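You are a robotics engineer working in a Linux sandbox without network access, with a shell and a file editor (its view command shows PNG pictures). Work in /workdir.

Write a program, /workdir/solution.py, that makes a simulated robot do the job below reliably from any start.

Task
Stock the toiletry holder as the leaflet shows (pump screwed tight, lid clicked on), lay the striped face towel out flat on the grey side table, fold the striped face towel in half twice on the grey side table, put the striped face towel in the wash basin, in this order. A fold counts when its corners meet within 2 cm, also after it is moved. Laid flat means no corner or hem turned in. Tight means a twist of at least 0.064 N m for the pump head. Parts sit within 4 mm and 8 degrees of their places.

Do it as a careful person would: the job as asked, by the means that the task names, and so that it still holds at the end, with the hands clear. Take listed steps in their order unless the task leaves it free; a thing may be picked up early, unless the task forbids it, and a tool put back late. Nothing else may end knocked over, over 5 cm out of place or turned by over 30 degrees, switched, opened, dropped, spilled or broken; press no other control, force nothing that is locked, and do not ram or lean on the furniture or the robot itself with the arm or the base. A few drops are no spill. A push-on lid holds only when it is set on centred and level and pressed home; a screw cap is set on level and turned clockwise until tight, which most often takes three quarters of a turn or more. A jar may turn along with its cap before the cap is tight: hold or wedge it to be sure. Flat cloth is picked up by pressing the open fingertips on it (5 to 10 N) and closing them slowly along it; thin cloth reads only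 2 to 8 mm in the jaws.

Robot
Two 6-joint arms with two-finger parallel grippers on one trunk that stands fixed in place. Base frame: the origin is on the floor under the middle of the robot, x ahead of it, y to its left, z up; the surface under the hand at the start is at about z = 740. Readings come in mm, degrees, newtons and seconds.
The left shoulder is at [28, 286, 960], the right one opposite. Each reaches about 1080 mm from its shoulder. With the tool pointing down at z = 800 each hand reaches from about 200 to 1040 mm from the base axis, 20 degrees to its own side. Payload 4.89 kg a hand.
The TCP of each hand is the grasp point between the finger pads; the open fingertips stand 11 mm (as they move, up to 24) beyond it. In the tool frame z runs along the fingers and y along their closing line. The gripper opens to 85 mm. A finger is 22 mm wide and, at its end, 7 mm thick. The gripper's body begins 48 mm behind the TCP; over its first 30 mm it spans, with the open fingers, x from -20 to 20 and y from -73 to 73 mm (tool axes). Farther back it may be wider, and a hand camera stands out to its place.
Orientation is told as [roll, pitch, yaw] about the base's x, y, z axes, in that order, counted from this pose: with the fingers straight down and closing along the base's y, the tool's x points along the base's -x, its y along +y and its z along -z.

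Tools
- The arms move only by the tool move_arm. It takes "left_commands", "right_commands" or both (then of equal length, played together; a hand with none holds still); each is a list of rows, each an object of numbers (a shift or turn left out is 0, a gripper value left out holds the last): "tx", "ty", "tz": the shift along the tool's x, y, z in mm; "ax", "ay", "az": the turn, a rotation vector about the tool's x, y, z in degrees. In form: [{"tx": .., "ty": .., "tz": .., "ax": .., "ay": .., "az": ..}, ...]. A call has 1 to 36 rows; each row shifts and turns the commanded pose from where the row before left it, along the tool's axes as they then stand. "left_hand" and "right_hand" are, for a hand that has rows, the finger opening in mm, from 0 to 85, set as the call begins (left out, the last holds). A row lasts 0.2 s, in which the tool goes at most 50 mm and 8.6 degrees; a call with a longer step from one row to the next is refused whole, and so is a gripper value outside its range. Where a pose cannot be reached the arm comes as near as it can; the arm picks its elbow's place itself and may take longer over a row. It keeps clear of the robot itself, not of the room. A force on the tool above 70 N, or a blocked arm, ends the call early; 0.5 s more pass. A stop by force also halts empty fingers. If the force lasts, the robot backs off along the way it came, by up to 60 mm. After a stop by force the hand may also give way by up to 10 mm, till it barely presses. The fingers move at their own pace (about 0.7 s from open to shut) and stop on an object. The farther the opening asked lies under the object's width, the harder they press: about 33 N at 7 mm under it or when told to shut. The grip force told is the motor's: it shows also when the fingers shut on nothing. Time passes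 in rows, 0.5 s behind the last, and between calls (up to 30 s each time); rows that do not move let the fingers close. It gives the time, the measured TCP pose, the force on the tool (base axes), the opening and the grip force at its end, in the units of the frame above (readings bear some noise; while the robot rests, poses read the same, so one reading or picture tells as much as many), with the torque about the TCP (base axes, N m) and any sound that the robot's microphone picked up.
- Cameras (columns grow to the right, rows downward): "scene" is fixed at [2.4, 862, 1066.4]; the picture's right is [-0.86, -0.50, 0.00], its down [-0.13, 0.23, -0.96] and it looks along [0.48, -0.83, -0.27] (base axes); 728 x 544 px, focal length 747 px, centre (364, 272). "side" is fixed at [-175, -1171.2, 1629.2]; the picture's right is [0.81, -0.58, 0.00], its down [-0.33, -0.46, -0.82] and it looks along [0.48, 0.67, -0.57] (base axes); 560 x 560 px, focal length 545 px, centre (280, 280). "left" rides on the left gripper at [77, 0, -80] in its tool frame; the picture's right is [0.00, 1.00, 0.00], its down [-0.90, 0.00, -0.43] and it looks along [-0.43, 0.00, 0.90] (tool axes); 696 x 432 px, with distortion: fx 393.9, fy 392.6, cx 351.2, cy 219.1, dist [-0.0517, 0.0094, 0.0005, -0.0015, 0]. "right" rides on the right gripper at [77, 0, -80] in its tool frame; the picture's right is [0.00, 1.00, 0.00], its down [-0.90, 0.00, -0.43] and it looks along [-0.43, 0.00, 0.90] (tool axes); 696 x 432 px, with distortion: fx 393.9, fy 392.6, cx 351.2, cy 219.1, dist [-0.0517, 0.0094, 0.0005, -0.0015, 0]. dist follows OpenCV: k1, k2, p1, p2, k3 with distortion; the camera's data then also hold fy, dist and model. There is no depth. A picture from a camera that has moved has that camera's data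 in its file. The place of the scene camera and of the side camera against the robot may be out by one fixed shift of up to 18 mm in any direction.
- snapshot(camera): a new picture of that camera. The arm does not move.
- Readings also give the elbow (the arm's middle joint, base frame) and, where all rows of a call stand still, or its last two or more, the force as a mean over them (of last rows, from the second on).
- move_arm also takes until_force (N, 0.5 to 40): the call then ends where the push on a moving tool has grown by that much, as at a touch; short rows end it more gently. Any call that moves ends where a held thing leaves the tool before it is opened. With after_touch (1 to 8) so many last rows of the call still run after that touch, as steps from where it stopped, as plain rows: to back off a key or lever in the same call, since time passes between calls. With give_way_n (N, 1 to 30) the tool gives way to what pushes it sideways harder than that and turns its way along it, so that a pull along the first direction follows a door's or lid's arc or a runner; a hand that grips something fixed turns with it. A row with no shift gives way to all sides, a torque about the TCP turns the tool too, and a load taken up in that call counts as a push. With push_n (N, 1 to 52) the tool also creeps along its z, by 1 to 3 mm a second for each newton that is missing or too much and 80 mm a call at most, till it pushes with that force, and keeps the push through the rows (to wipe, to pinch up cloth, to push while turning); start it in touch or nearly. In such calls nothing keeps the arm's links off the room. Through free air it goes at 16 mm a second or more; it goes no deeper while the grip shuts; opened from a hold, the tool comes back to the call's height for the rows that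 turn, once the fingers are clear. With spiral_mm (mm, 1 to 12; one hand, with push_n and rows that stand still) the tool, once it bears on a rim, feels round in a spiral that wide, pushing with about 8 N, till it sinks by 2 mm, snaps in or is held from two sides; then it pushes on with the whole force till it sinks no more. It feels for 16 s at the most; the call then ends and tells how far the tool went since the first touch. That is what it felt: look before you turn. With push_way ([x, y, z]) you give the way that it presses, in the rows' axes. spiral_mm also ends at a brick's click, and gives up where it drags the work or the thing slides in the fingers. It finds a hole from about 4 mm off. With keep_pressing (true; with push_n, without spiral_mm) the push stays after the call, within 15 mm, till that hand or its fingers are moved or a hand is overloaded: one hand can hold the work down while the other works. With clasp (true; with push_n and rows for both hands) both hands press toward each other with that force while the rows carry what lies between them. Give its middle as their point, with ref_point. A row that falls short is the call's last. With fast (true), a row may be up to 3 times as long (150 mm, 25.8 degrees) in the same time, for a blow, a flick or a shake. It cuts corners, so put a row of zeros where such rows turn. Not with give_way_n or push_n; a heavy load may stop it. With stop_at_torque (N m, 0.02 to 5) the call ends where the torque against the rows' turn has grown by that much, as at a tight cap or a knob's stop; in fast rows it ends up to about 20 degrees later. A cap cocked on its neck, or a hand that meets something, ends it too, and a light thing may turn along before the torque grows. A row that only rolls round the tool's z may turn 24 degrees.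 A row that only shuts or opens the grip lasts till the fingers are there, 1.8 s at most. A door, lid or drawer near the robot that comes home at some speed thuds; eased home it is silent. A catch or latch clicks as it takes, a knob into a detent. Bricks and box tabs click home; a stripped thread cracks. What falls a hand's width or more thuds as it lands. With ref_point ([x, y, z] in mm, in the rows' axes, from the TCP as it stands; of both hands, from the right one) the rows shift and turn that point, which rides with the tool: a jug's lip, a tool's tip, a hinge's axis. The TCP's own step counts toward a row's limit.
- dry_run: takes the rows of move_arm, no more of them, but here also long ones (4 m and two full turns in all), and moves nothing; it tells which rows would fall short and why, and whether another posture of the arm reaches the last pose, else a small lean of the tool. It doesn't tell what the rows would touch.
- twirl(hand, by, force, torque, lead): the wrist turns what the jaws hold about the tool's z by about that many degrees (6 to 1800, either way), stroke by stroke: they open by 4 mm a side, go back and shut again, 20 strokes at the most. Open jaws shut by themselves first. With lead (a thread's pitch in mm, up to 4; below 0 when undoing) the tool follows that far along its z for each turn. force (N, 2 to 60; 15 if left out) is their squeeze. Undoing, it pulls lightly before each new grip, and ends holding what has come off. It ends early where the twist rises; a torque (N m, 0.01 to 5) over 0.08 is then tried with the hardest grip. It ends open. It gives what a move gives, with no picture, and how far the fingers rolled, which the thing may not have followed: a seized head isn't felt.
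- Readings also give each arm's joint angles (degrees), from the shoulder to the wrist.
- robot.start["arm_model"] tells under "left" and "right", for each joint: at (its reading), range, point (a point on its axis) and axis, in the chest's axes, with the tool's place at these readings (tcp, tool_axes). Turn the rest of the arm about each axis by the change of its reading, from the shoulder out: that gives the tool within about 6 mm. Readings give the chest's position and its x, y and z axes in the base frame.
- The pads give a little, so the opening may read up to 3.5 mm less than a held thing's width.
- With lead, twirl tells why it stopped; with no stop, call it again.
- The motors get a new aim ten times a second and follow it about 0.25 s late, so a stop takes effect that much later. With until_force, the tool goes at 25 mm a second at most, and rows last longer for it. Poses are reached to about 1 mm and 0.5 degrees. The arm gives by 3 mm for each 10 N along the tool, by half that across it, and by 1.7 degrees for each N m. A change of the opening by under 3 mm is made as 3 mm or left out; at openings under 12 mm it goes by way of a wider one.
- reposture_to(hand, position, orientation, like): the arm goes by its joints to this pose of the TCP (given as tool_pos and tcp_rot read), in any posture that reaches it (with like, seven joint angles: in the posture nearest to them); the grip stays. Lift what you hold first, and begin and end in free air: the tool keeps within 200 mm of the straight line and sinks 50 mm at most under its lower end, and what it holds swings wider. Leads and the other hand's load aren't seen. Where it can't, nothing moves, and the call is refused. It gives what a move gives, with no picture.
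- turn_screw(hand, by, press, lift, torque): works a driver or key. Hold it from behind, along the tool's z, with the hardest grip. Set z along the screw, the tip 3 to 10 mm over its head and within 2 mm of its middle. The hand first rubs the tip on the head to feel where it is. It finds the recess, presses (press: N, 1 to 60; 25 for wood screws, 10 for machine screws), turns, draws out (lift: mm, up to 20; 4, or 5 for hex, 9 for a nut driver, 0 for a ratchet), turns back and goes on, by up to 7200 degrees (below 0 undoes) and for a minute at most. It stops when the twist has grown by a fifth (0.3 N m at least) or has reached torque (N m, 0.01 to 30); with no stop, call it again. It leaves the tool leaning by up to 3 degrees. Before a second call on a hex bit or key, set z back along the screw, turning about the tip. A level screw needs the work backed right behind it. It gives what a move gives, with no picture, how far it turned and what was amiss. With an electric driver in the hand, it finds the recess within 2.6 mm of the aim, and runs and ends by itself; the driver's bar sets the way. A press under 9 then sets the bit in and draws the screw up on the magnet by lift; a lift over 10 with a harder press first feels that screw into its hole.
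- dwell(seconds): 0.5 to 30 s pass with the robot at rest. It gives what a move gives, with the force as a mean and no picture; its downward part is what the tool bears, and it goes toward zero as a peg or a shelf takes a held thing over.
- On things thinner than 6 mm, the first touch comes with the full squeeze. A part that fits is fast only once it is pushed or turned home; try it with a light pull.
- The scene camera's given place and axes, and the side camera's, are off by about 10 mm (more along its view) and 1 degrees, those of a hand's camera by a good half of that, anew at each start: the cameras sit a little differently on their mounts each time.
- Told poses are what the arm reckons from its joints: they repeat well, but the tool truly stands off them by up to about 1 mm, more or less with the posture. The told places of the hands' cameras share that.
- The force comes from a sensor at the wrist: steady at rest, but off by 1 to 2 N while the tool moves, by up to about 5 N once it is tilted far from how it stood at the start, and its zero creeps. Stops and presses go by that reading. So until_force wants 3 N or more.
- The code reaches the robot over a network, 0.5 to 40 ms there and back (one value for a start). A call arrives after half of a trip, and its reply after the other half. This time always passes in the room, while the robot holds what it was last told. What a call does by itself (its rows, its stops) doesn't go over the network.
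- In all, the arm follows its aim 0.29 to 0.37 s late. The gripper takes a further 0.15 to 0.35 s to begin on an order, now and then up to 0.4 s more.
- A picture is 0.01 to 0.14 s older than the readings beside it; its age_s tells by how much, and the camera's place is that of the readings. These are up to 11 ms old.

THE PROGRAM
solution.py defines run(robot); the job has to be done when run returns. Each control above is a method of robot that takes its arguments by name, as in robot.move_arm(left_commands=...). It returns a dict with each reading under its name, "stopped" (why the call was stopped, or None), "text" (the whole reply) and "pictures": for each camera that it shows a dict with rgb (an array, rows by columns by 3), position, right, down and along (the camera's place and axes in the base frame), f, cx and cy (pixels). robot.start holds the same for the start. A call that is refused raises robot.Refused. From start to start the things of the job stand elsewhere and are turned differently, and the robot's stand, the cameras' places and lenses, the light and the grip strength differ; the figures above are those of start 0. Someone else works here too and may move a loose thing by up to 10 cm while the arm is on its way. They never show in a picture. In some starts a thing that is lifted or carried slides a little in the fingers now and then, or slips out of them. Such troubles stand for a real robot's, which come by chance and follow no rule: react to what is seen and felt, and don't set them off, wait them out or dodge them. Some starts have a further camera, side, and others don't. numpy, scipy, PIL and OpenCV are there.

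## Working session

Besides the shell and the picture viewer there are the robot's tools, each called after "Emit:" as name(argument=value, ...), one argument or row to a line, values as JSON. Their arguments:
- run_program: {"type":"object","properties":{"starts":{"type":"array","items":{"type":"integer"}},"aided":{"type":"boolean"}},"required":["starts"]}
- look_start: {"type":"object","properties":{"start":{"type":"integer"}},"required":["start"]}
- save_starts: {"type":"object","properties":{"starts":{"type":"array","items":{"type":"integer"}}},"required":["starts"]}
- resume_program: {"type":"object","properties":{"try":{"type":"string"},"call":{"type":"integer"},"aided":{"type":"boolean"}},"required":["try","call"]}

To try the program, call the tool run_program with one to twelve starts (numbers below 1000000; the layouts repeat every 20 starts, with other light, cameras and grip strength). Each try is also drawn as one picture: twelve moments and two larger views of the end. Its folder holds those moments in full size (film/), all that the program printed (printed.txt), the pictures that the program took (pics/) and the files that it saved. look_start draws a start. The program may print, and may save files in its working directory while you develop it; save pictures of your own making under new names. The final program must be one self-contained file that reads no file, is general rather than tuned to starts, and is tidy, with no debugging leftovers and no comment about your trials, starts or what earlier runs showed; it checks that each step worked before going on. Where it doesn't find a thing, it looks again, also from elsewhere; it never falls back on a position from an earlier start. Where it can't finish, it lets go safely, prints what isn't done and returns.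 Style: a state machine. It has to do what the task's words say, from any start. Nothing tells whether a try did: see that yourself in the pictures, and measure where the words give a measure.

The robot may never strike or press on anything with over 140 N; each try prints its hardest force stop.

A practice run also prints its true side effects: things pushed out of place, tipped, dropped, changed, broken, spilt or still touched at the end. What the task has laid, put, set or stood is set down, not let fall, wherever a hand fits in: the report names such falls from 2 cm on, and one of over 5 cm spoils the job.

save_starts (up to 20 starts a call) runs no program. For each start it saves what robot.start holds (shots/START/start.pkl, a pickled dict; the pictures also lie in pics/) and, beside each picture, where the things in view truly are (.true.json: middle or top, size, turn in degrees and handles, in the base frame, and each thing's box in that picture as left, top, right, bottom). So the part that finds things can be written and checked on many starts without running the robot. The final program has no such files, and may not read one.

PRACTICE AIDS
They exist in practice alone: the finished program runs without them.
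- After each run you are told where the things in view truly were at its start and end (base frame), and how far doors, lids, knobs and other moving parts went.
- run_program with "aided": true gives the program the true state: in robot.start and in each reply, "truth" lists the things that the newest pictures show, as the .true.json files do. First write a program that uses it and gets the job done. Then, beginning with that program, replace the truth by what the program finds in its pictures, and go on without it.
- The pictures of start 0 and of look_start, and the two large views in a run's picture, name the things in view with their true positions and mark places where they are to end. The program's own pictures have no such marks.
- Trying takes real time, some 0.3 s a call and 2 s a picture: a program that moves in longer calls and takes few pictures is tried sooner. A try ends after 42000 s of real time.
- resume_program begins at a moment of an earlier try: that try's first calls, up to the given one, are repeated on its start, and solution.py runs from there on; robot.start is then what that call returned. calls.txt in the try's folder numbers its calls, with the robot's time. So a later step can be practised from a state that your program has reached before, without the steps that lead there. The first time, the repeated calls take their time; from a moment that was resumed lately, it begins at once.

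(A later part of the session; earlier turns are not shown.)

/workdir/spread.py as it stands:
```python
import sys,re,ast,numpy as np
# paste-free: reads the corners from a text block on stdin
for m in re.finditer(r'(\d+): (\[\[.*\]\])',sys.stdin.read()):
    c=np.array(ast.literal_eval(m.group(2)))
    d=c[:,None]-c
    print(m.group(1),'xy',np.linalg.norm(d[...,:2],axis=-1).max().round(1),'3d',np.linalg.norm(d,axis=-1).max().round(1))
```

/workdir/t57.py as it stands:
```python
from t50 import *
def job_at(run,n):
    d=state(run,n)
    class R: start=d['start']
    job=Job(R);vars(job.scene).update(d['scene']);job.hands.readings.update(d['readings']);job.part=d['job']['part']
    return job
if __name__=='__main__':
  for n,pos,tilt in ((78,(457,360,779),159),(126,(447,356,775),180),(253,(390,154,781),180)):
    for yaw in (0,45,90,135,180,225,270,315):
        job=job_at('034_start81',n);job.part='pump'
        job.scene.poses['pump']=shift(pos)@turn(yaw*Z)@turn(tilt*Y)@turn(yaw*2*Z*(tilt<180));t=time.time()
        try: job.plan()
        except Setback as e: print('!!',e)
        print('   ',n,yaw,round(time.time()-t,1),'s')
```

Emit:
run_program(
  starts=[132,133,134,135,136,137,138,139,140,141,142,143],
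)

```text
start 132: the program ran to its end; ended at 618 s after 379 calls; force stops 0; side effects: none; picture: runs/041_start132/film.png
truly, at the start (base frame, mm): toiletry holder middle [571.0, 325.0, 763.0], turned -91.0 degrees; body wash bottle middle [489.0, 439.0, 787.0], turned 81.0 degrees; soap dish middle [450.0, 247.0, 755.0], turned -91.0 degrees; guest soap middle [357.0, 408.0, 757.0], turned -91.0 degrees; sipping beaker middle [348.0, 243.0, 781.0], turned -91.0 degrees; pump head middle [442.0, 298.0, 764.0], turned -162.0 degrees; spout lid middle [351.0, 327.0, 761.0], turned -91.0 degrees; striped face towel middle [504.0, -15.0, 764.0], its own corners [[574.0, 92.0, 743.0], [497.0, -60.0, 742.0], [531.0, -130.0, 743.0], [420.0, 105.0, 746.0]], 27% lying open; grey side table top [610.0, -20.0, 740.0], turned -90.0 degrees; basin top [523.0, -365.0, 744.0], turned -92.0 degrees; bed bath leaflet middle [791.0, -10.0, 873.0], turned -95.0 degrees; green school t-shirt middle [778.0, 344.0, 772.0], its own corners (two of the hem, then the upper outer ends) [[699.0, 340.0, 741.0], [771.0, 348.0, 741.0], [827.0, 246.0, 741.0], [723.0, 421.0, 741.0]], the middle of its top edge [862.0, 321.0, 745.0], 20% lying open; pump stand middle [451.0, 333.0, 771.0], turned -91.0 degrees; toiletry board middle [471.0, 326.0, 743.0], turned -91.0 degrees; wash basin middle [523.0, -365.0, 765.0], turned -92.0 degrees; spiral notebook middle [795.0, 650.0, 783.0], turned -180.0 degrees
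truly, at the end (base frame, mm): toiletry holder middle [571.0, 325.0, 763.0], turned -91.0 degrees; body wash bottle middle [573.0, 405.0, 796.0], turned -3.0 degrees; soap dish middle [571.0, 331.0, 764.0], turned 89.0 degrees; guest soap middle [572.0, 330.0, 778.0], turned -91.0 degrees; sipping beaker middle [570.0, 252.0, 790.0], turned -101.0 degrees; pump head middle [569.0, 406.0, 826.0], turned -96.0 degrees; spout lid middle [570.0, 252.0, 832.0], turned -96.0 degrees; striped face towel middle [514.0, -375.0, 756.0], its own corners [[416.0, -447.0, 755.0], [414.0, -436.0, 762.0], [429.0, -438.0, 776.0], [430.0, -448.0, 747.0]], 26% lying open; grey side table top [610.0, -20.0, 740.0], turned -90.0 degrees; basin top [521.0, -365.0, 744.0], turned -90.0 degrees; wash basin middle [521.0, -365.0, 765.0], turned -90.0 degrees; pump stand middle [451.0, 333.0, 771.0], turned -91.0 degrees; toiletry board middle [471.0, 326.0, 743.0], turned -91.0 degrees
truly, parts that move: art kit box front wall turns from 90 (shut) to 0 (open) degrees: -0 at the start, -0 to -0 on the way, -0 at the end; art kit box lid turns from 90 (shut) to 0 (open) degrees: 0 at the start, 0 to 0 on the way, 0 at the end
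The job is done.

start 133: the program ran to its end; ended at 593 s after 355 calls; force stops 0; side effects: none; picture: runs/041_start133/film.png
truly, at the start (base frame, mm): toiletry holder middle [560.0, 325.0, 763.0], turned -90.0 degrees; body wash bottle middle [471.0, 473.0, 785.0], turned 151.0 degrees; soap dish middle [440.0, 245.0, 755.0], turned -90.0 degrees; guest soap middle [349.0, 443.0, 757.0], turned 76.0 degrees; sipping beaker middle [329.0, 221.0, 781.0], turned 31.0 degrees; pump head middle [409.0, 298.0, 758.0], turned -103.0 degrees; spout lid middle [340.0, 324.0, 761.0], turned -90.0 degrees; striped face towel middle [473.0, -53.0, 764.0], its own corners [[536.0, 54.0, 743.0], [471.0, -98.0, 742.0], [516.0, -160.0, 743.0], [382.0, 72.0, 746.0]], 28% lying open; grey side table top [610.0, -20.0, 740.0], turned -90.0 degrees; basin top [516.0, -360.0, 744.0], turned -100.0 degrees; green school t-shirt middle [778.0, 344.0, 772.0], its own corners (two of the hem, then the upper outer ends) [[699.0, 340.0, 741.0], [771.0, 348.0, 741.0], [827.0, 246.0, 741.0], [723.0, 421.0, 741.0]], the middle of its top edge [862.0, 321.0, 745.0], 20% lying open; bed bath leaflet middle [813.0, -27.0, 873.0], turned -87.0 degrees; pump stand middle [440.0, 331.0, 771.0], turned -90.0 degrees; toiletry board middle [460.0, 325.0, 743.0], turned -90.0 degrees; wash basin middle [516.0, -360.0, 765.0], turned -100.0 degrees; spiral notebook middle [795.0, 650.0, 783.0], turned -180.0 degrees
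truly, at the end (base frame, mm): toiletry holder middle [560.0, 325.0, 763.0], turned -90.0 degrees; body wash bottle middle [560.0, 405.0, 796.0], turned 88.0 degrees; soap dish middle [560.0, 331.0, 764.0], turned -90.0 degrees; guest soap middle [560.0, 330.0, 778.0], turned 90.0 degrees; sipping beaker middle [561.0, 252.0, 790.0], turned -11.0 degrees; pump head middle [560.0, 409.0, 826.0], turned -166.0 degrees; spout lid middle [561.0, 252.0, 832.0], turned -104.0 degrees; striped face towel middle [499.0, -366.0, 757.0], its own corners [[406.0, -432.0, 753.0], [400.0, -429.0, 757.0], [407.0, -433.0, 765.0], [409.0, -424.0, 747.0]], 26% lying open; grey side table top [610.0, -20.0, 740.0], turned -90.0 degrees; basin top [509.0, -359.0, 744.0], turned -90.0 degrees; wash basin middle [509.0, -359.0, 765.0], turned -90.0 degrees; pump stand middle [440.0, 331.0, 771.0], turned -90.0 degrees; toiletry board middle [460.0, 325.0, 743.0], turned -90.0 degrees
The job is done.

start 134: the program ran to its end; ended at 563 s after 329 calls; force stops 0; side effects: none; picture: runs/041_start134/film.png
truly, at the start (base frame, mm): toiletry holder middle [683.0, 307.0, 762.0], turned 74.0 degrees; body wash bottle middle [575.0, 476.0, 787.0], turned 5.0 degrees; soap dish middle [523.0, 303.0, 755.0], turned 11.0 degrees; guest soap middle [458.0, 478.0, 757.0], turned -93.0 degrees; sipping beaker middle [417.0, 265.0, 781.0], turned -90.0 degrees; pump head middle [564.0, 443.0, 767.0], turned 73.0 degrees; spout lid middle [416.0, 384.0, 761.0], turned 121.0 degrees; striped face towel middle [595.0, 10.0, 765.0], its own corners [[658.0, 120.0, 743.0], [591.0, -39.0, 742.0], [633.0, -103.0, 743.0], [502.0, 137.0, 746.0]], 28% lying open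; grey side table top [710.0, 30.0, 740.0], turned -90.0 degrees; basin top [571.0, -324.0, 744.0], turned -93.0 degrees; pump stand middle [540.0, 381.0, 771.0], turned -90.0 degrees; wash basin middle [571.0, -324.0, 765.0], turned -93.0 degrees; toiletry board middle [560.0, 375.0, 743.0], turned -90.0 degrees; bed bath leaflet middle [919.0, 28.0, 873.0], turned -89.0 degrees
truly, at the end (base frame, mm): toiletry holder middle [684.0, 306.0, 762.0], turned 73.0 degrees; body wash bottle middle [660.0, 229.0, 793.0], turned -19.0 degrees; soap dish middle [684.0, 302.0, 762.0], turned -107.0 degrees; guest soap middle [683.0, 302.0, 776.0], turned -108.0 degrees; sipping beaker middle [707.0, 377.0, 789.0], turned -129.0 degrees; pump head middle [658.0, 232.0, 823.0], turned -151.0 degrees; spout lid middle [707.0, 376.0, 831.0], turned 118.0 degrees; striped face towel middle [554.0, -333.0, 757.0], its own corners [[463.0, -399.0, 753.0], [456.0, -394.0, 755.0], [460.0, -396.0, 763.0], [473.0, -397.0, 747.0]], 26% lying open; grey side table top [710.0, 30.0, 740.0], turned -90.0 degrees; basin top [569.0, -324.0, 744.0], turned -90.0 degrees; wash basin middle [569.0, -324.0, 765.0], turned -90.0 degrees; pump stand middle [540.0, 381.0, 771.0], turned -90.0 degrees; toiletry board middle [560.0, 375.0, 743.0], turned -90.0 degrees
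truly, parts that move: art kit box left side turns from 90 (shut) to 0 (open) degrees: 0 at the start, 0 to 0 on the way, 0 at the end
The job is done.

start 135: the program ran to its end; ended at 614 s after 378 calls; force stops 0; side effects: none; picture: runs/041_start135/film.png
truly, at the start (base frame, mm): toiletry holder middle [601.0, 291.0, 763.0], turned -79.0 degrees; body wash bottle middle [487.0, 361.0, 787.0], turned -120.0 degrees; soap dish middle [440.0, 195.0, 755.0], turned -90.0 degrees; guest soap middle [307.0, 362.0, 757.0], turned -137.0 degrees; sipping beaker middle [338.0, 190.0, 781.0], turned -90.0 degrees; pump head middle [464.0, 296.0, 764.0], turned 125.0 degrees; spout lid middle [325.0, 271.0, 761.0], turned 46.0 degrees; striped face towel middle [474.0, -57.0, 764.0], its own corners [[549.0, 40.0, 743.0], [476.0, -102.0, 742.0], [510.0, -164.0, 747.0], [411.0, 80.0, 746.0]], 27% lying open; grey side table top [610.0, -70.0, 740.0], turned -90.0 degrees; basin top [528.0, -429.0, 744.0], turned -94.0 degrees; pump stand middle [440.0, 281.0, 771.0], turned -90.0 degrees; toiletry board middle [460.0, 275.0, 743.0], turned -90.0 degrees; bed bath leaflet middle [810.0, -76.0, 873.0], turned -84.0 degrees; wash basin middle [528.0, -429.0, 765.0], turned -94.0 degrees; green school t-shirt middle [778.0, 294.0, 772.0], its own corners (two of the hem, then the upper outer ends) [[699.0, 290.0, 741.0], [771.0, 298.0, 741.0], [827.0, 196.0, 741.0], [723.0, 371.0, 741.0]], the middle of its top edge [862.0, 271.0, 745.0], 20% lying open
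truly, at the end (base frame, mm): toiletry holder middle [606.0, 295.0, 763.0], turned -76.0 degrees; body wash bottle middle [587.0, 373.0, 796.0], turned -169.0 degrees; soap dish middle [604.0, 299.0, 764.0], turned 104.0 degrees; guest soap middle [604.0, 299.0, 778.0], turned -76.0 degrees; sipping beaker middle [624.0, 224.0, 790.0], turned -134.0 degrees; pump head middle [585.0, 376.0, 826.0], turned -152.0 degrees; spout lid middle [624.0, 224.0, 832.0], turned 46.0 degrees; striped face towel middle [510.0, -431.0, 756.0], its own corners [[418.0, -499.0, 753.0], [419.0, -502.0, 758.0], [420.0, -503.0, 764.0], [427.0, -501.0, 747.0]], 26% lying open; grey side table top [610.0, -70.0, 740.0], turned -90.0 degrees; basin top [524.0, -428.0, 744.0], turned -90.0 degrees; wash basin middle [524.0, -428.0, 765.0], turned -90.0 degrees; pump stand middle [440.0, 281.0, 771.0], turned -90.0 degrees; toiletry board middle [460.0, 275.0, 743.0], turned -90.0 degrees
The job is done.

start 136: the program ran to its end; ended at 604 s after 357 calls; force stops 0; side effects: none; picture: runs/041_start136/film.png
truly, at the start (base frame, mm): toiletry holder middle [590.0, 376.0, 763.0], turned -108.0 degrees; body wash bottle middle [420.0, 485.0, 787.0], turned 127.0 degrees; soap dish middle [440.0, 295.0, 755.0], turned -90.0 degrees; guest soap middle [308.0, 462.0, 757.0], turned -118.0 degrees; sipping beaker middle [313.0, 243.0, 779.0], turned -72.0 degrees; pump head middle [428.0, 357.0, 763.0], turned -32.0 degrees; spout lid middle [340.0, 374.0, 761.0], turned -90.0 degrees; striped face towel middle [483.0, 27.0, 764.0], its own corners [[543.0, 140.0, 743.0], [479.0, -20.0, 742.0], [521.0, -87.0, 743.0], [397.0, 157.0, 746.0]], 29% lying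 open; grey side table top [610.0, 30.0, 740.0], turned -90.0 degrees; basin top [587.0, -338.0, 744.0], turned -91.0 degrees; bed bath leaflet middle [741.0, 19.0, 873.0], turned -89.0 degrees; green school t-shirt middle [778.0, 394.0, 772.0], its own corners (two of the hem, then the upper outer ends) [[699.0, 390.0, 741.0], [771.0, 398.0, 741.0], [827.0, 296.0, 741.0], [723.0, 471.0, 741.0]], the middle of its top edge [862.0, 371.0, 745.0], 20% lying open; pump stand middle [440.0, 381.0, 771.0], turned -90.0 degrees; toiletry board middle [460.0, 375.0, 743.0], turned -90.0 degrees; wash basin middle [587.0, -338.0, 765.0], turned -91.0 degrees; spiral notebook middle [795.0, 700.0, 783.0], turned -180.0 degrees
truly, at the end (base frame, mm): toiletry holder middle [589.0, 377.0, 763.0], turned -109.0 degrees; body wash bottle middle [615.0, 453.0, 796.0], turned 69.0 degrees; soap dish middle [591.0, 382.0, 764.0], turned -109.0 degrees; guest soap middle [591.0, 383.0, 778.0], turned -109.0 degrees; sipping beaker middle [566.0, 307.0, 790.0], turned -63.0 degrees; pump head middle [615.0, 457.0, 826.0], turned -169.0 degrees; spout lid middle [566.0, 307.0, 832.0], turned -100.0 degrees; striped face towel middle [575.0, -338.0, 756.0], its own corners [[479.0, -406.0, 752.0], [482.0, -408.0, 758.0], [485.0, -411.0, 765.0], [486.0, -405.0, 747.0]], 26% lying open; grey side table top [610.0, 30.0, 740.0], turned -90.0 degrees; basin top [586.0, -337.0, 744.0], turned -90.0 degrees; wash basin middle [586.0, -337.0, 765.0], turned -90.0 degrees; pump stand middle [440.0, 381.0, 771.0], turned -90.0 degrees; toiletry board middle [460.0, 375.0, 743.0], turned -90.0 degrees; bed bath leaflet middle [741.0, 19.0, 873.0], turned -89.0 degrees
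The job is done.

start 137: the program ran to its end; ended at 548 s after 336 calls; force stops 0; side effects: none; picture: runs/041_start137/film.png
truly, at the start (base frame, mm): toiletry holder middle [660.0, 325.0, 763.0], turned -90.0 degrees; body wash bottle middle [529.0, 428.0, 787.0], turned -156.0 degrees; soap dish middle [531.0, 262.0, 755.0], turned 92.0 degrees; guest soap middle [424.0, 410.0, 757.0], turned 147.0 degrees; sipping beaker middle [403.0, 223.0, 781.0], turned 80.0 degrees; pump head middle [534.0, 331.0, 785.0], turned -90.0 degrees; spout lid middle [422.0, 323.0, 761.0], turned -107.0 degrees; striped face towel middle [615.0, -49.0, 765.0], its own corners [[678.0, 63.0, 743.0], [612.0, -96.0, 742.0], [653.0, -161.0, 743.0], [522.0, 79.0, 746.0]], 28% lying open; grey side table top [710.0, -20.0, 740.0], turned -90.0 degrees; basin top [601.0, -377.0, 744.0], turned -94.0 degrees; pump stand middle [540.0, 331.0, 771.0], turned -90.0 degrees; toiletry board middle [560.0, 325.0, 743.0], turned -90.0 degrees; green school t-shirt middle [878.0, 344.0, 772.0], its own corners (two of the hem, then the upper outer ends) [[799.0, 340.0, 741.0], [871.0, 348.0, 741.0], [927.0, 246.0, 741.0], [823.0, 421.0, 741.0]], the middle of its top edge [962.0, 321.0, 745.0], 20% lying open; wash basin middle [601.0, -377.0, 765.0], turned -94.0 degrees; bed bath leaflet middle [850.0, -9.0, 873.0], turned -88.0 degrees; spiral notebook middle [895.0, 650.0, 783.0], turned -180.0 degrees
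truly, at the end (base frame, mm): toiletry holder middle [660.0, 325.0, 763.0], turned -90.0 degrees; body wash bottle middle [660.0, 405.0, 796.0], turned 178.0 degrees; soap dish middle [660.0, 330.0, 764.0], turned 90.0 degrees; guest soap middle [659.0, 330.0, 778.0], turned 90.0 degrees; sipping beaker middle [661.0, 250.0, 790.0], turned 26.0 degrees; pump head middle [656.0, 405.0, 826.0], turned -92.0 degrees; spout lid middle [661.0, 250.0, 832.0], turned -123.0 degrees; striped face towel middle [582.0, -386.0, 757.0], its own corners [[492.0, -454.0, 755.0], [488.0, -451.0, 759.0], [491.0, -452.0, 766.0], [490.0, -454.0, 749.0]], 25% lying open; grey side table top [710.0, -20.0, 740.0], turned -90.0 degrees; basin top [597.0, -378.0, 744.0], turned -90.0 degrees; wash basin middle [597.0, -378.0, 765.0], turned -90.0 degrees; pump stand middle [540.0, 331.0, 771.0], turned -90.0 degrees; toiletry board middle [560.0, 325.0, 743.0], turned -90.0 degrees
The job is done.

start 138: the program ran to its end; ended at 615 s after 377 calls; force stops 0; side effects: none; picture: runs/041_start138/film.png
truly, at the start (base frame, mm): toiletry holder middle [522.0, 301.0, 763.0], turned 93.0 degrees; body wash bottle middle [375.0, 364.0, 787.0], turned 100.0 degrees; soap dish middle [390.0, 195.0, 755.0], turned -90.0 degrees; guest soap middle [242.0, 393.0, 755.0], turned 176.0 degrees; sipping beaker middle [257.0, 175.0, 781.0], turned -40.0 degrees; pump head middle [437.0, 276.0, 758.0], turned -35.0 degrees; spout lid middle [262.0, 273.0, 761.0], turned 89.0 degrees; striped face towel middle [471.0, -70.0, 765.0], its own corners [[541.0, 36.0, 743.0], [467.0, -121.0, 742.0], [503.0, -185.0, 743.0], [387.0, 59.0, 746.0]], 28% lying open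; grey side table top [560.0, -70.0, 740.0], turned -90.0 degrees; basin top [426.0, -418.0, 744.0], turned -98.0 degrees; bed bath leaflet middle [749.0, -47.0, 873.0], turned -86.0 degrees; green school t-shirt middle [728.0, 294.0, 772.0], its own corners (two of the hem, then the upper outer ends) [[649.0, 290.0, 741.0], [721.0, 298.0, 741.0], [777.0, 196.0, 741.0], [673.0, 371.0, 741.0]], the middle of its top edge [812.0, 271.0, 745.0], 20% lying open; pump stand middle [390.0, 281.0, 771.0], turned -90.0 degrees; toiletry board middle [410.0, 275.0, 743.0], turned -90.0 degrees; wash basin middle [426.0, -418.0, 765.0], turned -98.0 degrees; spiral notebook middle [745.0, 600.0, 783.0], turned -180.0 degrees
truly, at the end (base frame, mm): toiletry holder middle [523.0, 301.0, 763.0], turned 93.0 degrees; body wash bottle middle [527.0, 221.0, 796.0], turned 93.0 degrees; soap dish middle [522.0, 296.0, 764.0], turned -87.0 degrees; guest soap middle [522.0, 295.0, 778.0], turned -86.0 degrees; sipping beaker middle [519.0, 374.0, 790.0], turned -61.0 degrees; pump head middle [526.0, 225.0, 826.0], turned -177.0 degrees; spout lid middle [519.0, 374.0, 832.0], turned 104.0 degrees; striped face towel middle [406.0, -424.0, 756.0], its own corners [[313.0, -494.0, 752.0], [313.0, -497.0, 757.0], [316.0, -498.0, 766.0], [323.0, -491.0, 747.0]], 26% lying open; grey side table top [560.0, -70.0, 740.0], turned -90.0 degrees; basin top [419.0, -419.0, 744.0], turned -90.0 degrees; wash basin middle [419.0, -419.0, 765.0], turned -90.0 degrees; pump stand middle [390.0, 281.0, 771.0], turned -90.0 degrees; toiletry board middle [410.0, 275.0, 743.0], turned -90.0 degrees
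The job is done.

start 139: the program ran to its end; ended at 656 s after 407 calls; force stops 0; side effects: none; picture: runs/041_start139/film.png
truly, at the start (base frame, mm): toiletry holder middle [649.0, 343.0, 762.0], turned -102.0 degrees; body wash bottle middle [472.0, 477.0, 787.0], turned -179.0 degrees; soap dish middle [490.0, 295.0, 755.0], turned -90.0 degrees; guest soap middle [354.0, 478.0, 757.0], turned 36.0 degrees; sipping beaker middle [388.0, 290.0, 781.0], turned -90.0 degrees; pump head middle [519.0, 426.0, 759.0], turned -65.0 degrees; spout lid middle [347.0, 369.0, 761.0], turned -113.0 degrees; striped face towel middle [567.0, 33.0, 765.0], its own corners [[646.0, 128.0, 743.0], [561.0, -15.0, 742.0], [598.0, -84.0, 743.0], [483.0, 165.0, 746.0]], 28% lying open; grey side table top [660.0, 30.0, 740.0], turned -90.0 degrees; basin top [534.0, -311.0, 744.0], turned -101.0 degrees; pump stand middle [490.0, 381.0, 771.0], turned -90.0 degrees; toiletry board middle [510.0, 375.0, 743.0], turned -90.0 degrees; green school t-shirt middle [828.0, 395.0, 772.0], its own corners (two of the hem, then the upper outer ends) [[749.0, 390.0, 741.0], [821.0, 398.0, 741.0], [877.0, 296.0, 741.0], [773.0, 472.0, 741.0]], the middle of its top edge [912.0, 372.0, 745.0], 20% lying open; bed bath leaflet middle [856.0, 21.0, 873.0], turned -94.0 degrees; spiral notebook middle [845.0, 700.0, 783.0], turned -180.0 degrees; wash basin middle [534.0, -311.0, 765.0], turned -101.0 degrees
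truly, at the end (base frame, mm): toiletry holder middle [649.0, 344.0, 762.0], turned -102.0 degrees; body wash bottle middle [667.0, 422.0, 795.0], turned 166.0 degrees; soap dish middle [650.0, 349.0, 763.0], turned 78.0 degrees; guest soap middle [650.0, 349.0, 777.0], turned 79.0 degrees; sipping beaker middle [635.0, 272.0, 789.0], turned -149.0 degrees; pump head middle [668.0, 426.0, 825.0], turned 179.0 degrees; spout lid middle [637.0, 271.0, 830.0], turned -134.0 degrees; striped face towel middle [519.0, -316.0, 757.0], its own corners [[427.0, -381.0, 754.0], [418.0, -379.0, 760.0], [425.0, -382.0, 768.0], [433.0, -379.0, 748.0]], 25% lying open; grey side table top [660.0, 30.0, 740.0], turned -90.0 degrees; basin top [525.0, -309.0, 744.0], turned -90.0 degrees; wash basin middle [525.0, -309.0, 765.0], turned -90.0 degrees; pump stand middle [490.0, 381.0, 771.0], turned -90.0 degrees; toiletry board middle [510.0, 375.0, 743.0], turned -90.0 degrees
put_aside: the hand was stopped: stopped in row 18 (left hand): the held thing left the tool; the commanded pose is now the measured one
take: the hand was stopped: stopped in row 5 (left hand): the held thing left the tool; the commanded pose is now the measured one
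The job is done.

start 140: the program ran to its end; ended at 589 s after 361 calls; force stops 0; side effects: none; picture: runs/041_start140/film.png
truly, at the start (base frame, mm): toiletry holder middle [591.0, 197.0, 763.0], turned 98.0 degrees; body wash bottle middle [424.0, 360.0, 786.0], turned 135.0 degrees; soap dish middle [434.0, 147.0, 755.0], turned -93.0 degrees; guest soap middle [347.0, 311.0, 757.0], turned -93.0 degrees; sipping beaker middle [315.0, 124.0, 781.0], turned 3.0 degrees; pump head middle [396.0, 232.0, 764.0], turned 104.0 degrees; spout lid middle [338.0, 231.0, 761.0], turned -93.0 degrees; striped face towel middle [502.0, -110.0, 763.0], its own corners [[585.0, -27.0, 743.0], [505.0, -152.0, 742.0], [535.0, -220.0, 743.0], [437.0, 30.0, 746.0]], 28% lying open; grey side table top [610.0, -120.0, 740.0], turned -90.0 degrees; basin top [445.0, -445.0, 744.0], turned -93.0 degrees; pump stand middle [438.0, 232.0, 771.0], turned -93.0 degrees; toiletry board middle [458.0, 225.0, 743.0], turned -93.0 degrees; wash basin middle [445.0, -445.0, 765.0], turned -93.0 degrees; green school t-shirt middle [778.0, 244.0, 772.0], its own corners (two of the hem, then the upper outer ends) [[699.0, 240.0, 741.0], [771.0, 248.0, 741.0], [827.0, 146.0, 741.0], [723.0, 321.0, 741.0]], the middle of its top edge [862.0, 221.0, 745.0], 20% lying open; bed bath leaflet middle [828.0, -127.0, 873.0], turned -94.0 degrees
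truly, at the end (base frame, mm): toiletry holder middle [595.0, 196.0, 764.0], turned 97.0 degrees; body wash bottle middle [608.0, 116.0, 794.0], turned 96.0 degrees; soap dish middle [596.0, 192.0, 764.0], turned -83.0 degrees; guest soap middle [597.0, 193.0, 778.0], turned -83.0 degrees; sipping beaker middle [588.0, 269.0, 793.0], turned -27.0 degrees; pump head middle [612.0, 119.0, 824.0], turned 152.0 degrees; spout lid middle [592.0, 268.0, 834.0], turned -82.0 degrees; striped face towel middle [419.0, -441.0, 757.0], its own corners [[334.0, -517.0, 755.0], [336.0, -517.0, 761.0], [337.0, -520.0, 766.0], [336.0, -517.0, 749.0]], 27% lying open; grey side table top [610.0, -120.0, 740.0], turned -90.0 degrees; basin top [442.0, -445.0, 744.0], turned -90.0 degrees; wash basin middle [442.0, -445.0, 765.0], turned -90.0 degrees; pump stand middle [438.0, 232.0, 771.0], turned -93.0 degrees
The job is done.

start 141: the program ran to its end; ended at 640 s after 401 calls; force stops 0; side effects: none; picture: runs/041_start141/film.png
truly, at the start (base frame, mm): toiletry holder middle [510.0, 225.0, 763.0], turned -90.0 degrees; body wash bottle middle [370.0, 323.0, 787.0], turned 42.0 degrees; soap dish middle [390.0, 145.0, 755.0], turned -90.0 degrees; guest soap middle [287.0, 339.0, 757.0], turned -54.0 degrees; sipping beaker middle [260.0, 106.0, 781.0], turned 82.0 degrees; pump head middle [415.0, 254.0, 764.0], turned 8.0 degrees; spout lid middle [290.0, 224.0, 761.0], turned -90.0 degrees; striped face towel middle [466.0, -134.0, 765.0], its own corners [[530.0, -21.0, 743.0], [462.0, -180.0, 742.0], [507.0, -246.0, 743.0], [373.0, -8.0, 746.0]], 28% lying open; grey side table top [560.0, -120.0, 740.0], turned -90.0 degrees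; basin top [471.0, -450.0, 744.0], turned -84.0 degrees; bed bath leaflet middle [784.0, -131.0, 873.0], turned -87.0 degrees; pump stand middle [390.0, 231.0, 771.0], turned -90.0 degrees; toiletry board middle [410.0, 225.0, 743.0], turned -90.0 degrees; green school t-shirt middle [728.0, 244.0, 772.0], its own corners (two of the hem, then the upper outer ends) [[649.0, 240.0, 741.0], [721.0, 248.0, 741.0], [777.0, 146.0, 741.0], [673.0, 321.0, 741.0]], the middle of its top edge [812.0, 221.0, 745.0], 20% lying open; wash basin middle [471.0, -450.0, 765.0], turned -84.0 degrees
truly, at the end (base frame, mm): toiletry holder middle [510.0, 225.0, 763.0], turned -90.0 degrees; body wash bottle middle [511.0, 305.0, 796.0], turned 87.0 degrees; soap dish middle [511.0, 230.0, 764.0], turned -91.0 degrees; guest soap middle [512.0, 230.0, 778.0], turned 89.0 degrees; sipping beaker middle [511.0, 152.0, 790.0], turned 60.0 degrees; pump head middle [507.0, 305.0, 826.0], turned -95.0 degrees; spout lid middle [511.0, 152.0, 832.0], turned -87.0 degrees; striped face towel middle [464.0, -456.0, 757.0], its own corners [[375.0, -523.0, 754.0], [373.0, -522.0, 760.0], [373.0, -523.0, 765.0], [379.0, -527.0, 749.0]], 26% lying open; grey side table top [560.0, -120.0, 740.0], turned -90.0 degrees; basin top [477.0, -450.0, 744.0], turned -90.0 degrees; wash basin middle [477.0, -450.0, 765.0], turned -90.0 degrees; pump stand middle [390.0, 230.0, 771.0], turned -91.0 degrees
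The job is done.

start 142: the program ran to its end; ended at 1187 s after 705 calls; force stops 0; side effects: none; picture: runs/041_start142/film.png
truly, at the start (base frame, mm): toiletry holder middle [570.0, 323.0, 763.0], turned -95.0 degrees; body wash bottle middle [471.0, 436.0, 787.0], turned -109.0 degrees; soap dish middle [444.0, 253.0, 755.0], turned -95.0 degrees; guest soap middle [299.0, 435.0, 755.0], turned -22.0 degrees; sipping beaker middle [320.0, 240.0, 781.0], turned -166.0 degrees; pump head middle [437.0, 318.0, 765.0], turned -29.0 degrees; spout lid middle [316.0, 326.0, 761.0], turned -112.0 degrees; striped face towel middle [499.0, -30.0, 765.0], its own corners [[581.0, 46.0, 743.0], [495.0, -81.0, 742.0], [531.0, -145.0, 743.0], [419.0, 98.0, 746.0]], 28% lying open; grey side table top [610.0, -20.0, 740.0], turned -90.0 degrees; basin top [490.0, -395.0, 744.0], turned -90.0 degrees; pump stand middle [451.0, 339.0, 771.0], turned -95.0 degrees; toiletry board middle [470.0, 331.0, 743.0], turned -95.0 degrees; green school t-shirt middle [778.0, 344.0, 772.0], its own corners (two of the hem, then the upper outer ends) [[699.0, 340.0, 741.0], [771.0, 348.0, 741.0], [827.0, 246.0, 741.0], [723.0, 421.0, 741.0]], the middle of its top edge [862.0, 321.0, 745.0], 20% lying open; bed bath leaflet middle [775.0, -18.0, 873.0], turned -85.0 degrees; wash basin middle [490.0, -395.0, 765.0], turned -90.0 degrees
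truly, at the end (base frame, mm): toiletry holder middle [571.0, 324.0, 763.0], turned -95.0 degrees; body wash bottle middle [579.0, 404.0, 796.0], turned 173.0 degrees; soap dish middle [572.0, 329.0, 764.0], turned -95.0 degrees; guest soap middle [573.0, 329.0, 778.0], turned 85.0 degrees; sipping beaker middle [565.0, 251.0, 790.0], turned 152.0 degrees; pump head middle [575.0, 404.0, 826.0], turned -97.0 degrees; spout lid middle [565.0, 251.0, 832.0], turned -124.0 degrees; striped face towel middle [478.0, -397.0, 756.0], its own corners [[383.0, -448.0, 761.0], [384.0, -470.0, 755.0], [386.0, -468.0, 749.0], [385.0, -467.0, 767.0]], 26% lying open; grey side table top [610.0, -20.0, 740.0], turned -90.0 degrees; basin top [490.0, -395.0, 744.0], turned -90.0 degrees; wash basin middle [490.0, -395.0, 765.0], turned -90.0 degrees; pump stand middle [452.0, 341.0, 771.0], turned -95.0 degrees; toiletry board middle [471.0, 333.0, 743.0], turned -95.0 degrees
seat: the hand was stopped: out of reach
The job is done.

start 143: the program ran to its end; ended at 459 s after 323 calls; force stops 0; side effects: none; picture: runs/041_start143/film.png
truly, at the start (base frame, mm): toiletry holder middle [656.0, 205.0, 761.0], turned -93.0 degrees; body wash bottle middle [496.0, 388.0, 787.0], turned -75.0 degrees; soap dish middle [512.0, 211.0, 755.0], turned 76.0 degrees; guest soap middle [357.0, 162.0, 757.0], turned -19.0 degrees; sipping beaker middle [623.0, 374.0, 781.0], turned -122.0 degrees; pump head middle [520.0, 305.0, 758.0], turned -162.0 degrees; spout lid middle [354.0, 286.0, 761.0], turned 141.0 degrees; striped face towel middle [568.0, -63.0, 765.0], its own corners [[642.0, 39.0, 743.0], [569.0, -107.0, 742.0], [618.0, -165.0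, 746.0], [507.0, 82.0, 746.0]], 28% lying open; grey side table top [660.0, -70.0, 740.0], turned -90.0 degrees; basin top [511.0, -422.0, 744.0], turned -89.0 degrees; pump stand middle [488.0, 289.0, 771.0], turned -91.0 degrees; toiletry board middle [508.0, 282.0, 743.0], turned -91.0 degrees; bed bath leaflet middle [861.0, -43.0, 873.0], turned -93.0 degrees; green school t-shirt middle [828.0, 294.0, 772.0], its own corners (two of the hem, then the upper outer ends) [[749.0, 290.0, 741.0], [821.0, 298.0, 741.0], [877.0, 196.0, 741.0], [773.0, 371.0, 741.0]], the middle of its top edge [912.0, 271.0, 745.0], 20% lying open; wash basin middle [511.0, -422.0, 765.0], turned -89.0 degrees
truly, at the end (base frame, mm): toiletry holder middle [655.0, 205.0, 761.0], turned -94.0 degrees; body wash bottle middle [663.0, 285.0, 794.0], turned -95.0 degrees; soap dish middle [655.0, 210.0, 762.0], turned 86.0 degrees; guest soap middle [656.0, 210.0, 776.0], turned 87.0 degrees; sipping beaker middle [653.0, 132.0, 788.0], turned -155.0 degrees; pump head middle [667.0, 289.0, 824.0], turned 160.0 degrees; spout lid middle [656.0, 131.0, 830.0], turned 132.0 degrees; striped face towel middle [568.0, -63.0, 765.0], its own corners [[642.0, 39.0, 743.0], [569.0, -107.0, 742.0], [618.0, -165.0, 746.0], [507.0, 82.0, 746.0]], 28% lying open; grey side table top [660.0, -70.0, 740.0], turned -90.0 degrees; basin top [511.0, -422.0, 744.0], turned -89.0 degrees; wash basin middle [511.0, -422.0, 765.0], turned -89.0 degrees; pump stand middle [488.0, 289.0, 771.0], turned -91.0 degrees; toiletry board middle [508.0, 282.0, 743.0], turned -91.0 degrees
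take: there is no way to take the beaker
survey: 'beaker'
survey: 'beaker'
survey: 'beaker'
survey: 'beaker'
survey: 'beaker'
survey: 'beaker'
survey: 'beaker'
survey: 'beaker'
survey: 'beaker'
survey: 'beaker'
survey: 'beaker'
survey: 'beaker'
survey: 'beaker'
Not done: the beaker is not in its place; the towel is not laid out flat; the towel is not folded once; the towel is not folded twice; the towel is not put in the basin.
```

```bash
cd /workdir && python3 spread.py <<'EOF'
132: [[416.0, -447.0, 755.0], [414.0, -436.0, 762.0], [429.0, -438.0, 776.0], [430.0, -448.0, 747.0]]
133: [[406.0, -432.0, 753.0], [400.0, -429.0, 757.0], [407.0, -433.0, 765.0], [409.0, -424.0, 747.0]]
134: [[463.0, -399.0, 753.0], [456.0, -394.0, 755.0], [460.0, -396.0, 763.0], [473.0, -397.0, 747.0]]
135: [[418.0, -499.0, 753.0], [419.0, -502.0, 758.0], [420.0, -503.0, 764.0], [427.0, -501.0, 747.0]]
136: [[479.0, -406.0, 752.0], [482.0, -408.0, 758.0], [485.0, -411.0, 765.0], [486.0, -405.0, 747.0]]
137: [[492.0, -454.0, 755.0], [488.0, -451.0, 759.0], [491.0, -452.0, 766.0], [490.0, -454.0, 749.0]]
138: [[313.0, -494.0, 752.0], [313.0, -497.0, 757.0], [316.0, -498.0, 766.0], [323.0, -491.0, 747.0]]
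139: [[427.0, -381.0, 754.0], [418.0, -379.0, 760.0], [425.0, -382.0, 768.0], [433.0, -379.0, 748.0]]
140: [[334.0, -517.0, 755.0], [336.0, -517.0, 761.0], [337.0, -520.0, 766.0], [336.0, -517.0, 749.0]]
141: [[375.0, -523.0, 754.0], [373.0, -522.0, 760.0], [373.0, -523.0, 765.0], [379.0, -527.0, 749.0]]
142: [[383.0, -448.0, 761.0], [384.0, -470.0, 755.0], [386.0, -468.0, 749.0], [385.0, -467.0, 767.0]]
EOF
ls runs/041_start143 runs/041_start143/pics | head -40; ls runs/041_start143/pics | wc -l; tail -n 130 runs/041_start143/calls.txt | cut -c1-170; cat t61.py
```

```text
132 xy 20.0 3d 30.7
133 xy 10.3 3d 20.2
134 xy 17.3 3d 20.6
135 xy 9.2 3d 18.5
136 xy 7.8 3d 19.0
137 xy 5.0 3d 17.1
138 xy 11.7 3d 21.4
139 xy 15.0 3d 21.7
140 xy 4.2 3d 17.3
141 xy 7.8 3d 17.5
142 xy 22.0 3d 23.5
runs/041_start143:
calls.txt
film
film.png
pics
printed.txt
solution.py

runs/041_start143/pics:
000_left.json
000_left.png
000_right.json
000_right.png
000_scene.json
000_scene.png
000_side.json
000_side.png
005_left.json
005_left.png
007_left.json
007_left.png
009_left.json
009_left.png
012_left.json
012_left.png
014_left.json
014_left.png
016_left.json
016_left.png
019_left.json
019_left.png
021_left.json
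021_left.png
024_left.json
024_left.png
031_left.json
031_left.png
040_left.json
040_left.png
042_left.json
230
194 325.9 s move_arm
195 327.7 s move_arm
196 327.7 s snapshot
197 329.6 s move_arm
198 329.6 s snapshot
199 331.5 s move_arm
200 331.5 s snapshot
201 333.3 s move_arm
202 333.3 s snapshot
203 338.7 s move_arm
204 338.7 s snapshot
205 339.6 s move_arm
206 341.1 s move_arm
207 342.5 s move_arm
208 343.9 s move_arm
209 345.1 s move_arm
210 346.1 s move_arm
211 347.9 s move_arm
212 347.9 s snapshot
213 349.8 s move_arm
214 349.8 s snapshot
215 351.6 s move_arm
216 351.6 s snapshot
217 353.4 s move_arm
218 353.4 s snapshot
219 357.3 s move_arm
220 357.3 s snapshot
221 359.2 s move_arm
222 359.2 s snapshot
223 361.0 s move_arm
224 361.1 s snapshot
225 362.9 s move_arm
226 362.9 s snapshot
227 365.2 s move_arm
228 365.2 s snapshot
229 367.0 s move_arm
230 367.0 s snapshot
231 368.9 s move_arm
232 368.9 s snapshot
233 370.7 s move_arm
234 370.7 s snapshot
235 373.0 s move_arm
236 373.0 s snapshot
237 374.9 s move_arm
238 374.9 s snapshot
239 376.7 s move_arm
240 376.8 s snapshot
241 378.6 s move_arm
242 378.6 s snapshot
243 380.9 s move_arm
244 380.9 s snapshot
245 382.8 s move_arm
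246 382.8 s snapshot
247 384.6 s move_arm
248 384.6 s snapshot
249 386.5 s move_arm
250 386.5 s snapshot
251 388.8 s move_arm
252 388.8 s snapshot
253 390.6 s move_arm
254 390.6 s snapshot
255 392.5 s move_arm
256 392.5 s snapshot
257 394.3 s move_arm
258 394.3 s snapshot
259 396.7 s move_arm
260 396.7 s snapshot
261 398.6 s move_arm
262 398.6 s snapshot
263 400.4 s move_arm
264 400.4 s snapshot
265 402.2 s move_arm
266 402.2 s snapshot
267 404.5 s move_arm
268 404.5 s snapshot
269 406.3 s move_arm
270 406.3 s snapshot
271 408.2 s move_arm
272 408.2 s snapshot
273 410.0 s move_arm
274 410.0 s snapshot
275 412.2 s move_arm
276 412.2 s snapshot
277 414.1 s move_arm
278 414.1 s snapshot
279 415.9 s move_arm
280 415.9 s snapshot
281 417.8 s move_arm
282 417.8 s snapshot
283 420.1 s move_arm
284 420.1 s snapshot
285 421.9 s move_arm
286 421.9 s snapshot
287 423.8 s move_arm
288 423.8 s snapshot
289 425.6 s move_arm
290 425.6 s snapshot
291 427.9 s move_arm
292 427.9 s snapshot
293 429.7 s move_arm
294 429.7 s snapshot
295 431.6 s move_arm
296 431.6 s snapshot
297 433.4 s move_arm
298 433.4 s snapshot
299 435.6 s move_arm
300 435.6 s snapshot
301 437.5 s move_arm
302 437.5 s snapshot
303 439.4 s move_arm
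304 439.4 s snapshot
305 441.2 s move_arm
306 441.2 s snapshot
307 443.5 s move_arm
308 443.5 s snapshot
309 445.3 s move_arm
310 445.3 s snapshot
311 447.2 s move_arm
312 447.2 s snapshot
313 449.0 s move_arm
314 449.0 s snapshot
315 451.2 s move_arm
316 451.2 s snapshot
317 453.1 s move_arm
318 453.1 s snapshot
319 454.9 s move_arm
320 454.9 s snapshot
321 456.7 s move_arm
322 456.7 s snapshot
323 459.1 s move_arm
from dv import *
import sys
run=sys.argv[1];D=[d for d in devlib.load(run) if any(int(a.split('-')[0])<=d['n']<=int(a.split('-')[-1]) for a in sys.argv[2:])]
ims=[]
for d in D:
    im=np.ascontiguousarray(d['pic']['rgb'][:,:,::-1]);cv2.putText(im,f"{d['n']} {d['cam']}",(5,20),0,.6,(255,255,0),2);ims.append(im)
cv2.imwrite('v/m.png',grid(ims,2) if len(ims)<=4 else cv2.resize(grid(ims,3),None,fx=.7,fy=.7,interpolation=cv2.INTER_AREA) if len(ims)<=12 else cv2.resize(grid(ims,5),None,fx=.45,fy=.45,interpolation=cv2.INTER_AREA))
```

View /workdir/runs/041_start143/film.png

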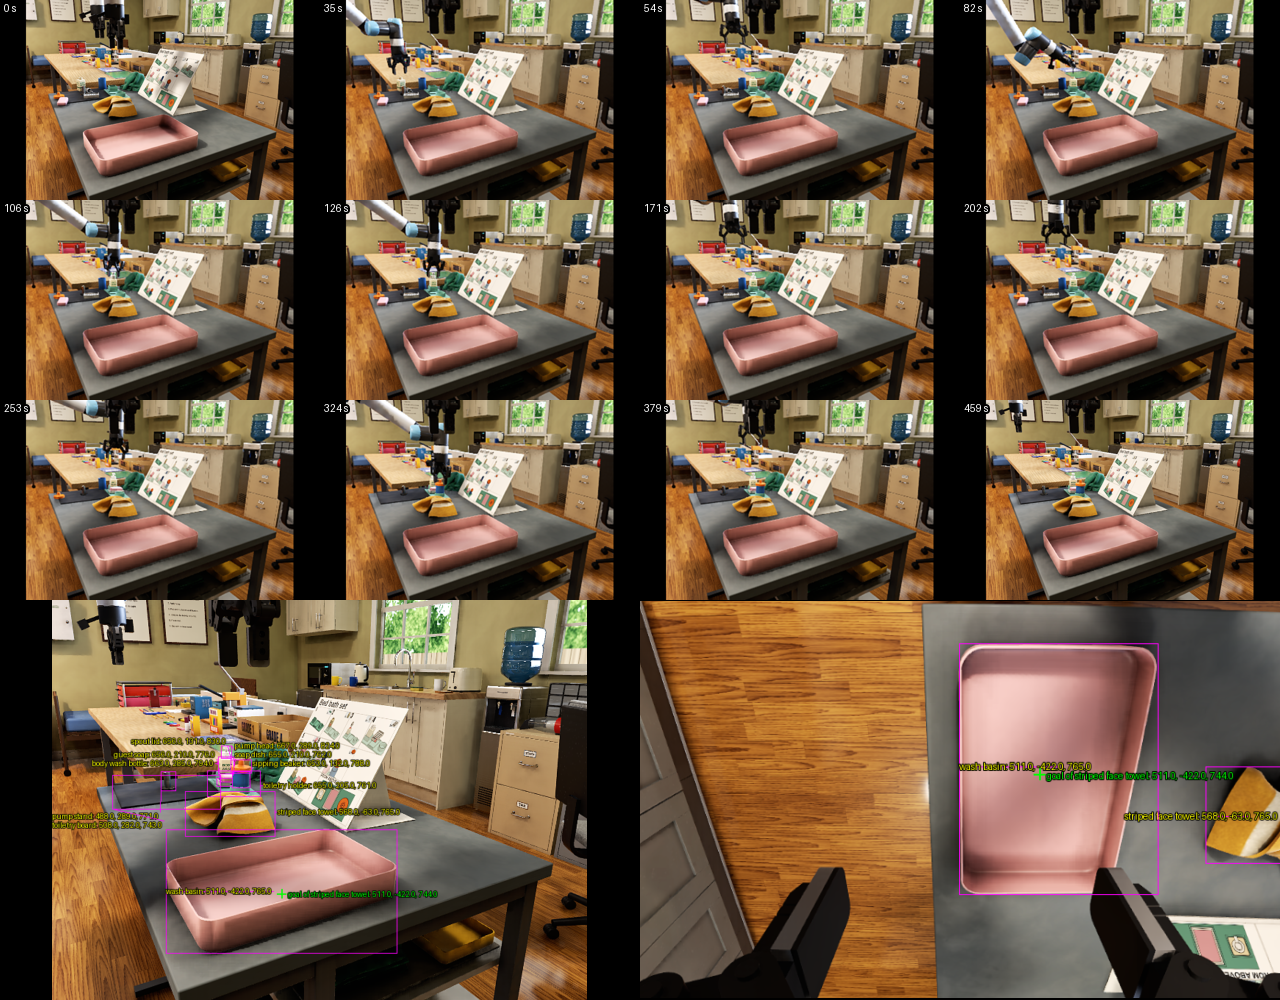

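```bash
cd /workdir && cat runs/041_start143/pics/212_left.json; ls runs/041_start143/pics | grep png | tr '\n' ' ' | sed 's/_left.png//g'; echo; cat dv.py devlib.py t76.py | head -150
```

```text
{"position": [505.3, 202.0, 1131.7], "right": [-1.0, 0.0001, 0.0027], "down": [0.0008, 0.9623, 0.2721], "along": [-0.0026, 0.2721, -0.9622], "f": 393.9, "cx": 351.2, "cy": 219.1, "fy": 392.6, "dist": [-0.0517, 0.0094, 0.0005, -0.0015, 0], "model": "radial", "age_s": 0.024}000 000_right.png 000_scene.png 000_side.png 005 007 009 012 014 016 019 021 024 031 040 042 044 047 050 058 068 070 073 075 077 114 116 118 120 123 136 138 140 143 145 152 159 162 164 166 168 175 183 185 187 189 191 198 206 208 210 212 215 221 229 231 233 235 237 246 248 250 252 254 257 259 261 263 265 267 269 271 273 275 278 280 282 284 286 288 290 292 294 296 299 301 303 305 307 309 311 313 315 317 319 322 324 326 328 330 332 334 336 338 340 342 344 347 349 351 353 355 357 359 361 
from lib import *
import lib,devlib,json,time
np.set_printoptions(suppress=True,precision=2,linewidth=200)
def rpy_pose(r,h):
    return frame(Rotation.from_euler('xyz',r[h+'_tcp_rot'],degrees=True).as_matrix()@np.diag([-1.,1,-1]),r[h+'_tool_pos'])
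def views_of(run,cam='left'):
    D=[d for d in devlib.load(run) if d['cam']==cam]
    T={}
    for d in D:
        for k,t in d['truth'].items(): T.setdefault(k,t)
    return [View(d['pic'],rpy_pose(d['reading'],cam),d['reading'][cam+'_grip_width']) for d in D],T
def draw(view,placed,scale=2,box=None,colour=(0,0,255)):
    im=cv2.resize(view.rgb[:,:,::-1],None,fx=scale,fy=scale,interpolation=cv2.INTER_CUBIC)
    B=Bodies(placed)
    for s,p in placed:
        pts=carry(p,s.outline(carry(inverse(p),view.eye))[0]);uv=view.project(pts)
        ok=(View.read(view.clear,uv)>0)&~B.hide(pts,view.eye)
        for u in (uv[ok]+.5)*scale-.5: cv2.circle(im,tuple(int(a) for a in (u*16).round()),12,colour,-1,cv2.LINE_AA,4)
    if box is not None:
        c=(view.project(np.array(box[0],float))*scale).astype(int);h=box[1]
        im=cv2.copyMakeBorder(im,3*h,3*h,3*h,3*h,0);c=np.clip(c,-h,None)+3*h;im=im[c[1]-h:c[1]+h,c[0]-h:c[0]+h]
        if im.shape[:2]!=(2*h,2*h): im=np.zeros((2*h,2*h,3),np.uint8)
    return im
def grid(ims,cols):
    ims=list(ims)
    while len(ims)%cols: ims.append(ims[0]*0)
    return np.vstack([np.hstack(ims[i:i+cols]) for i in range(0,len(ims),cols)])
NAMES=dict(holder='toiletry holder',bottle='body wash bottle',pump='pump head',dish='soap dish',soap='guest soap',beaker='sipping beaker',lid='spout lid',stand='pump stand')
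import pickle,glob
def state(run,n):
    num=lambda x:int(x.split('state_')[1].split('_')[0]);f=sorted(glob.glob(f'/workdir/runs/{run}/state_*.pkl'),key=lambda x:(num(x),__import__('os').path.getmtime(x)));f=[x for x in f if num(x)<=n][-1]
    d=pickle.load(open(f,'rb'))
    g=d['job'].get('grasp')
    if g: d['job']['grasp']=Grasp(*g[1])
    return d
def view_at(run,n,cam='left'):
    """first snapshot at or after call n"""
    D=[d for d in devlib.load(run) if d['cam']==cam and d['n']>=n][0];s=state(run,D['n'])
    v=View(D['pic'],rpy_pose(D['reading'],cam),D['reading'][cam+'_grip_width'],s['mounts'][cam]);v.truth=D['truth'];v.n=D['n']
    return v,s
import json,glob,cv2,numpy as np
from scipy.spatial.transform import Rotation
np.set_printoptions(suppress=True,precision=2,linewidth=200)
def load(run):
    """list of dicts: cam, pic (as the robot gives it), reading (last reply with poses), truth, n, file"""
    files=sorted(f for f in glob.glob(f'/workdir/runs/{run}/pics/*.png') if '/000_' not in f);files.sort(key=lambda f:int(f.split('/')[-1].split('_')[0]))
    L=[json.loads(l) for l in open(f'/workdir/runs/{run}/log.jsonl')]
    snaps=[d for d in L if d['name']=='snapshot']
    files=files[len(files)-len(snaps):] if len(files)>=len(snaps) else files
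    out=[];last=None;k=0
    for d in L:
        r=d['reply']
        if 'left_tool_pos' in r: last=r
        if d['name']=='snapshot':
            c=d['args']['camera']; p={a:(np.array(b) if isinstance(b,list) else b) for a,b in r['cams'][c].items()}
            if k>=len(files): break
            p['rgb']=cv2.imread(files[k])[:,:,::-1].copy()
            out.append(dict(cam=c,pic=p,reading=last,truth={t['name']:t for t in r.get('truth',[])},n=d['n'],file=files[k])); k+=1
    return out
from t57 import *
import lib
name='039_start130';D=devlib.load(name)
for n0,n1 in ((18,18),(36,36)):
    s=state(name,n1) if n1==36 else pickle.load(open(f'runs/{name}/state_018_recover.pkl','rb'))
    sc=Scene();vars(sc).update(s['scene'])
    ds=[d for d in D if d['n']<=n1][-5:]
    V=[View(d['pic'],rpy_pose(d['reading'],d['cam']),85,s['mounts']['left']) for d in ds]
    g=white_balance([View(d['pic'],rpy_pose(d['reading'],d['cam']),85,None) for d in [d for d in D if d['n']<=18]]);V=[sc.without_leaflet(v.balanced(g)) for v in V];print(g)
    sc.poses.pop('pump',None);sc.poses.pop('stand',None);others=sc.things()
    pose,share=Finder(V,sc.centre(),260).find('pump',others);print(place_of(pose),pose[:3,2],share,sc.agreement('pump',pose,V,others))
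    for b in board_guesses(V,sc.table):
        for o in (others,others+[(SHAPES['pump'],pose)]):
            st,sh=fit(SHAPES['stand'],b@shift((-20,6,0)),V,o,give=(0.05,0.05,0.1,10,10,0.5));print('  ',place_of(b),place_of(st),round(sh,2))
```

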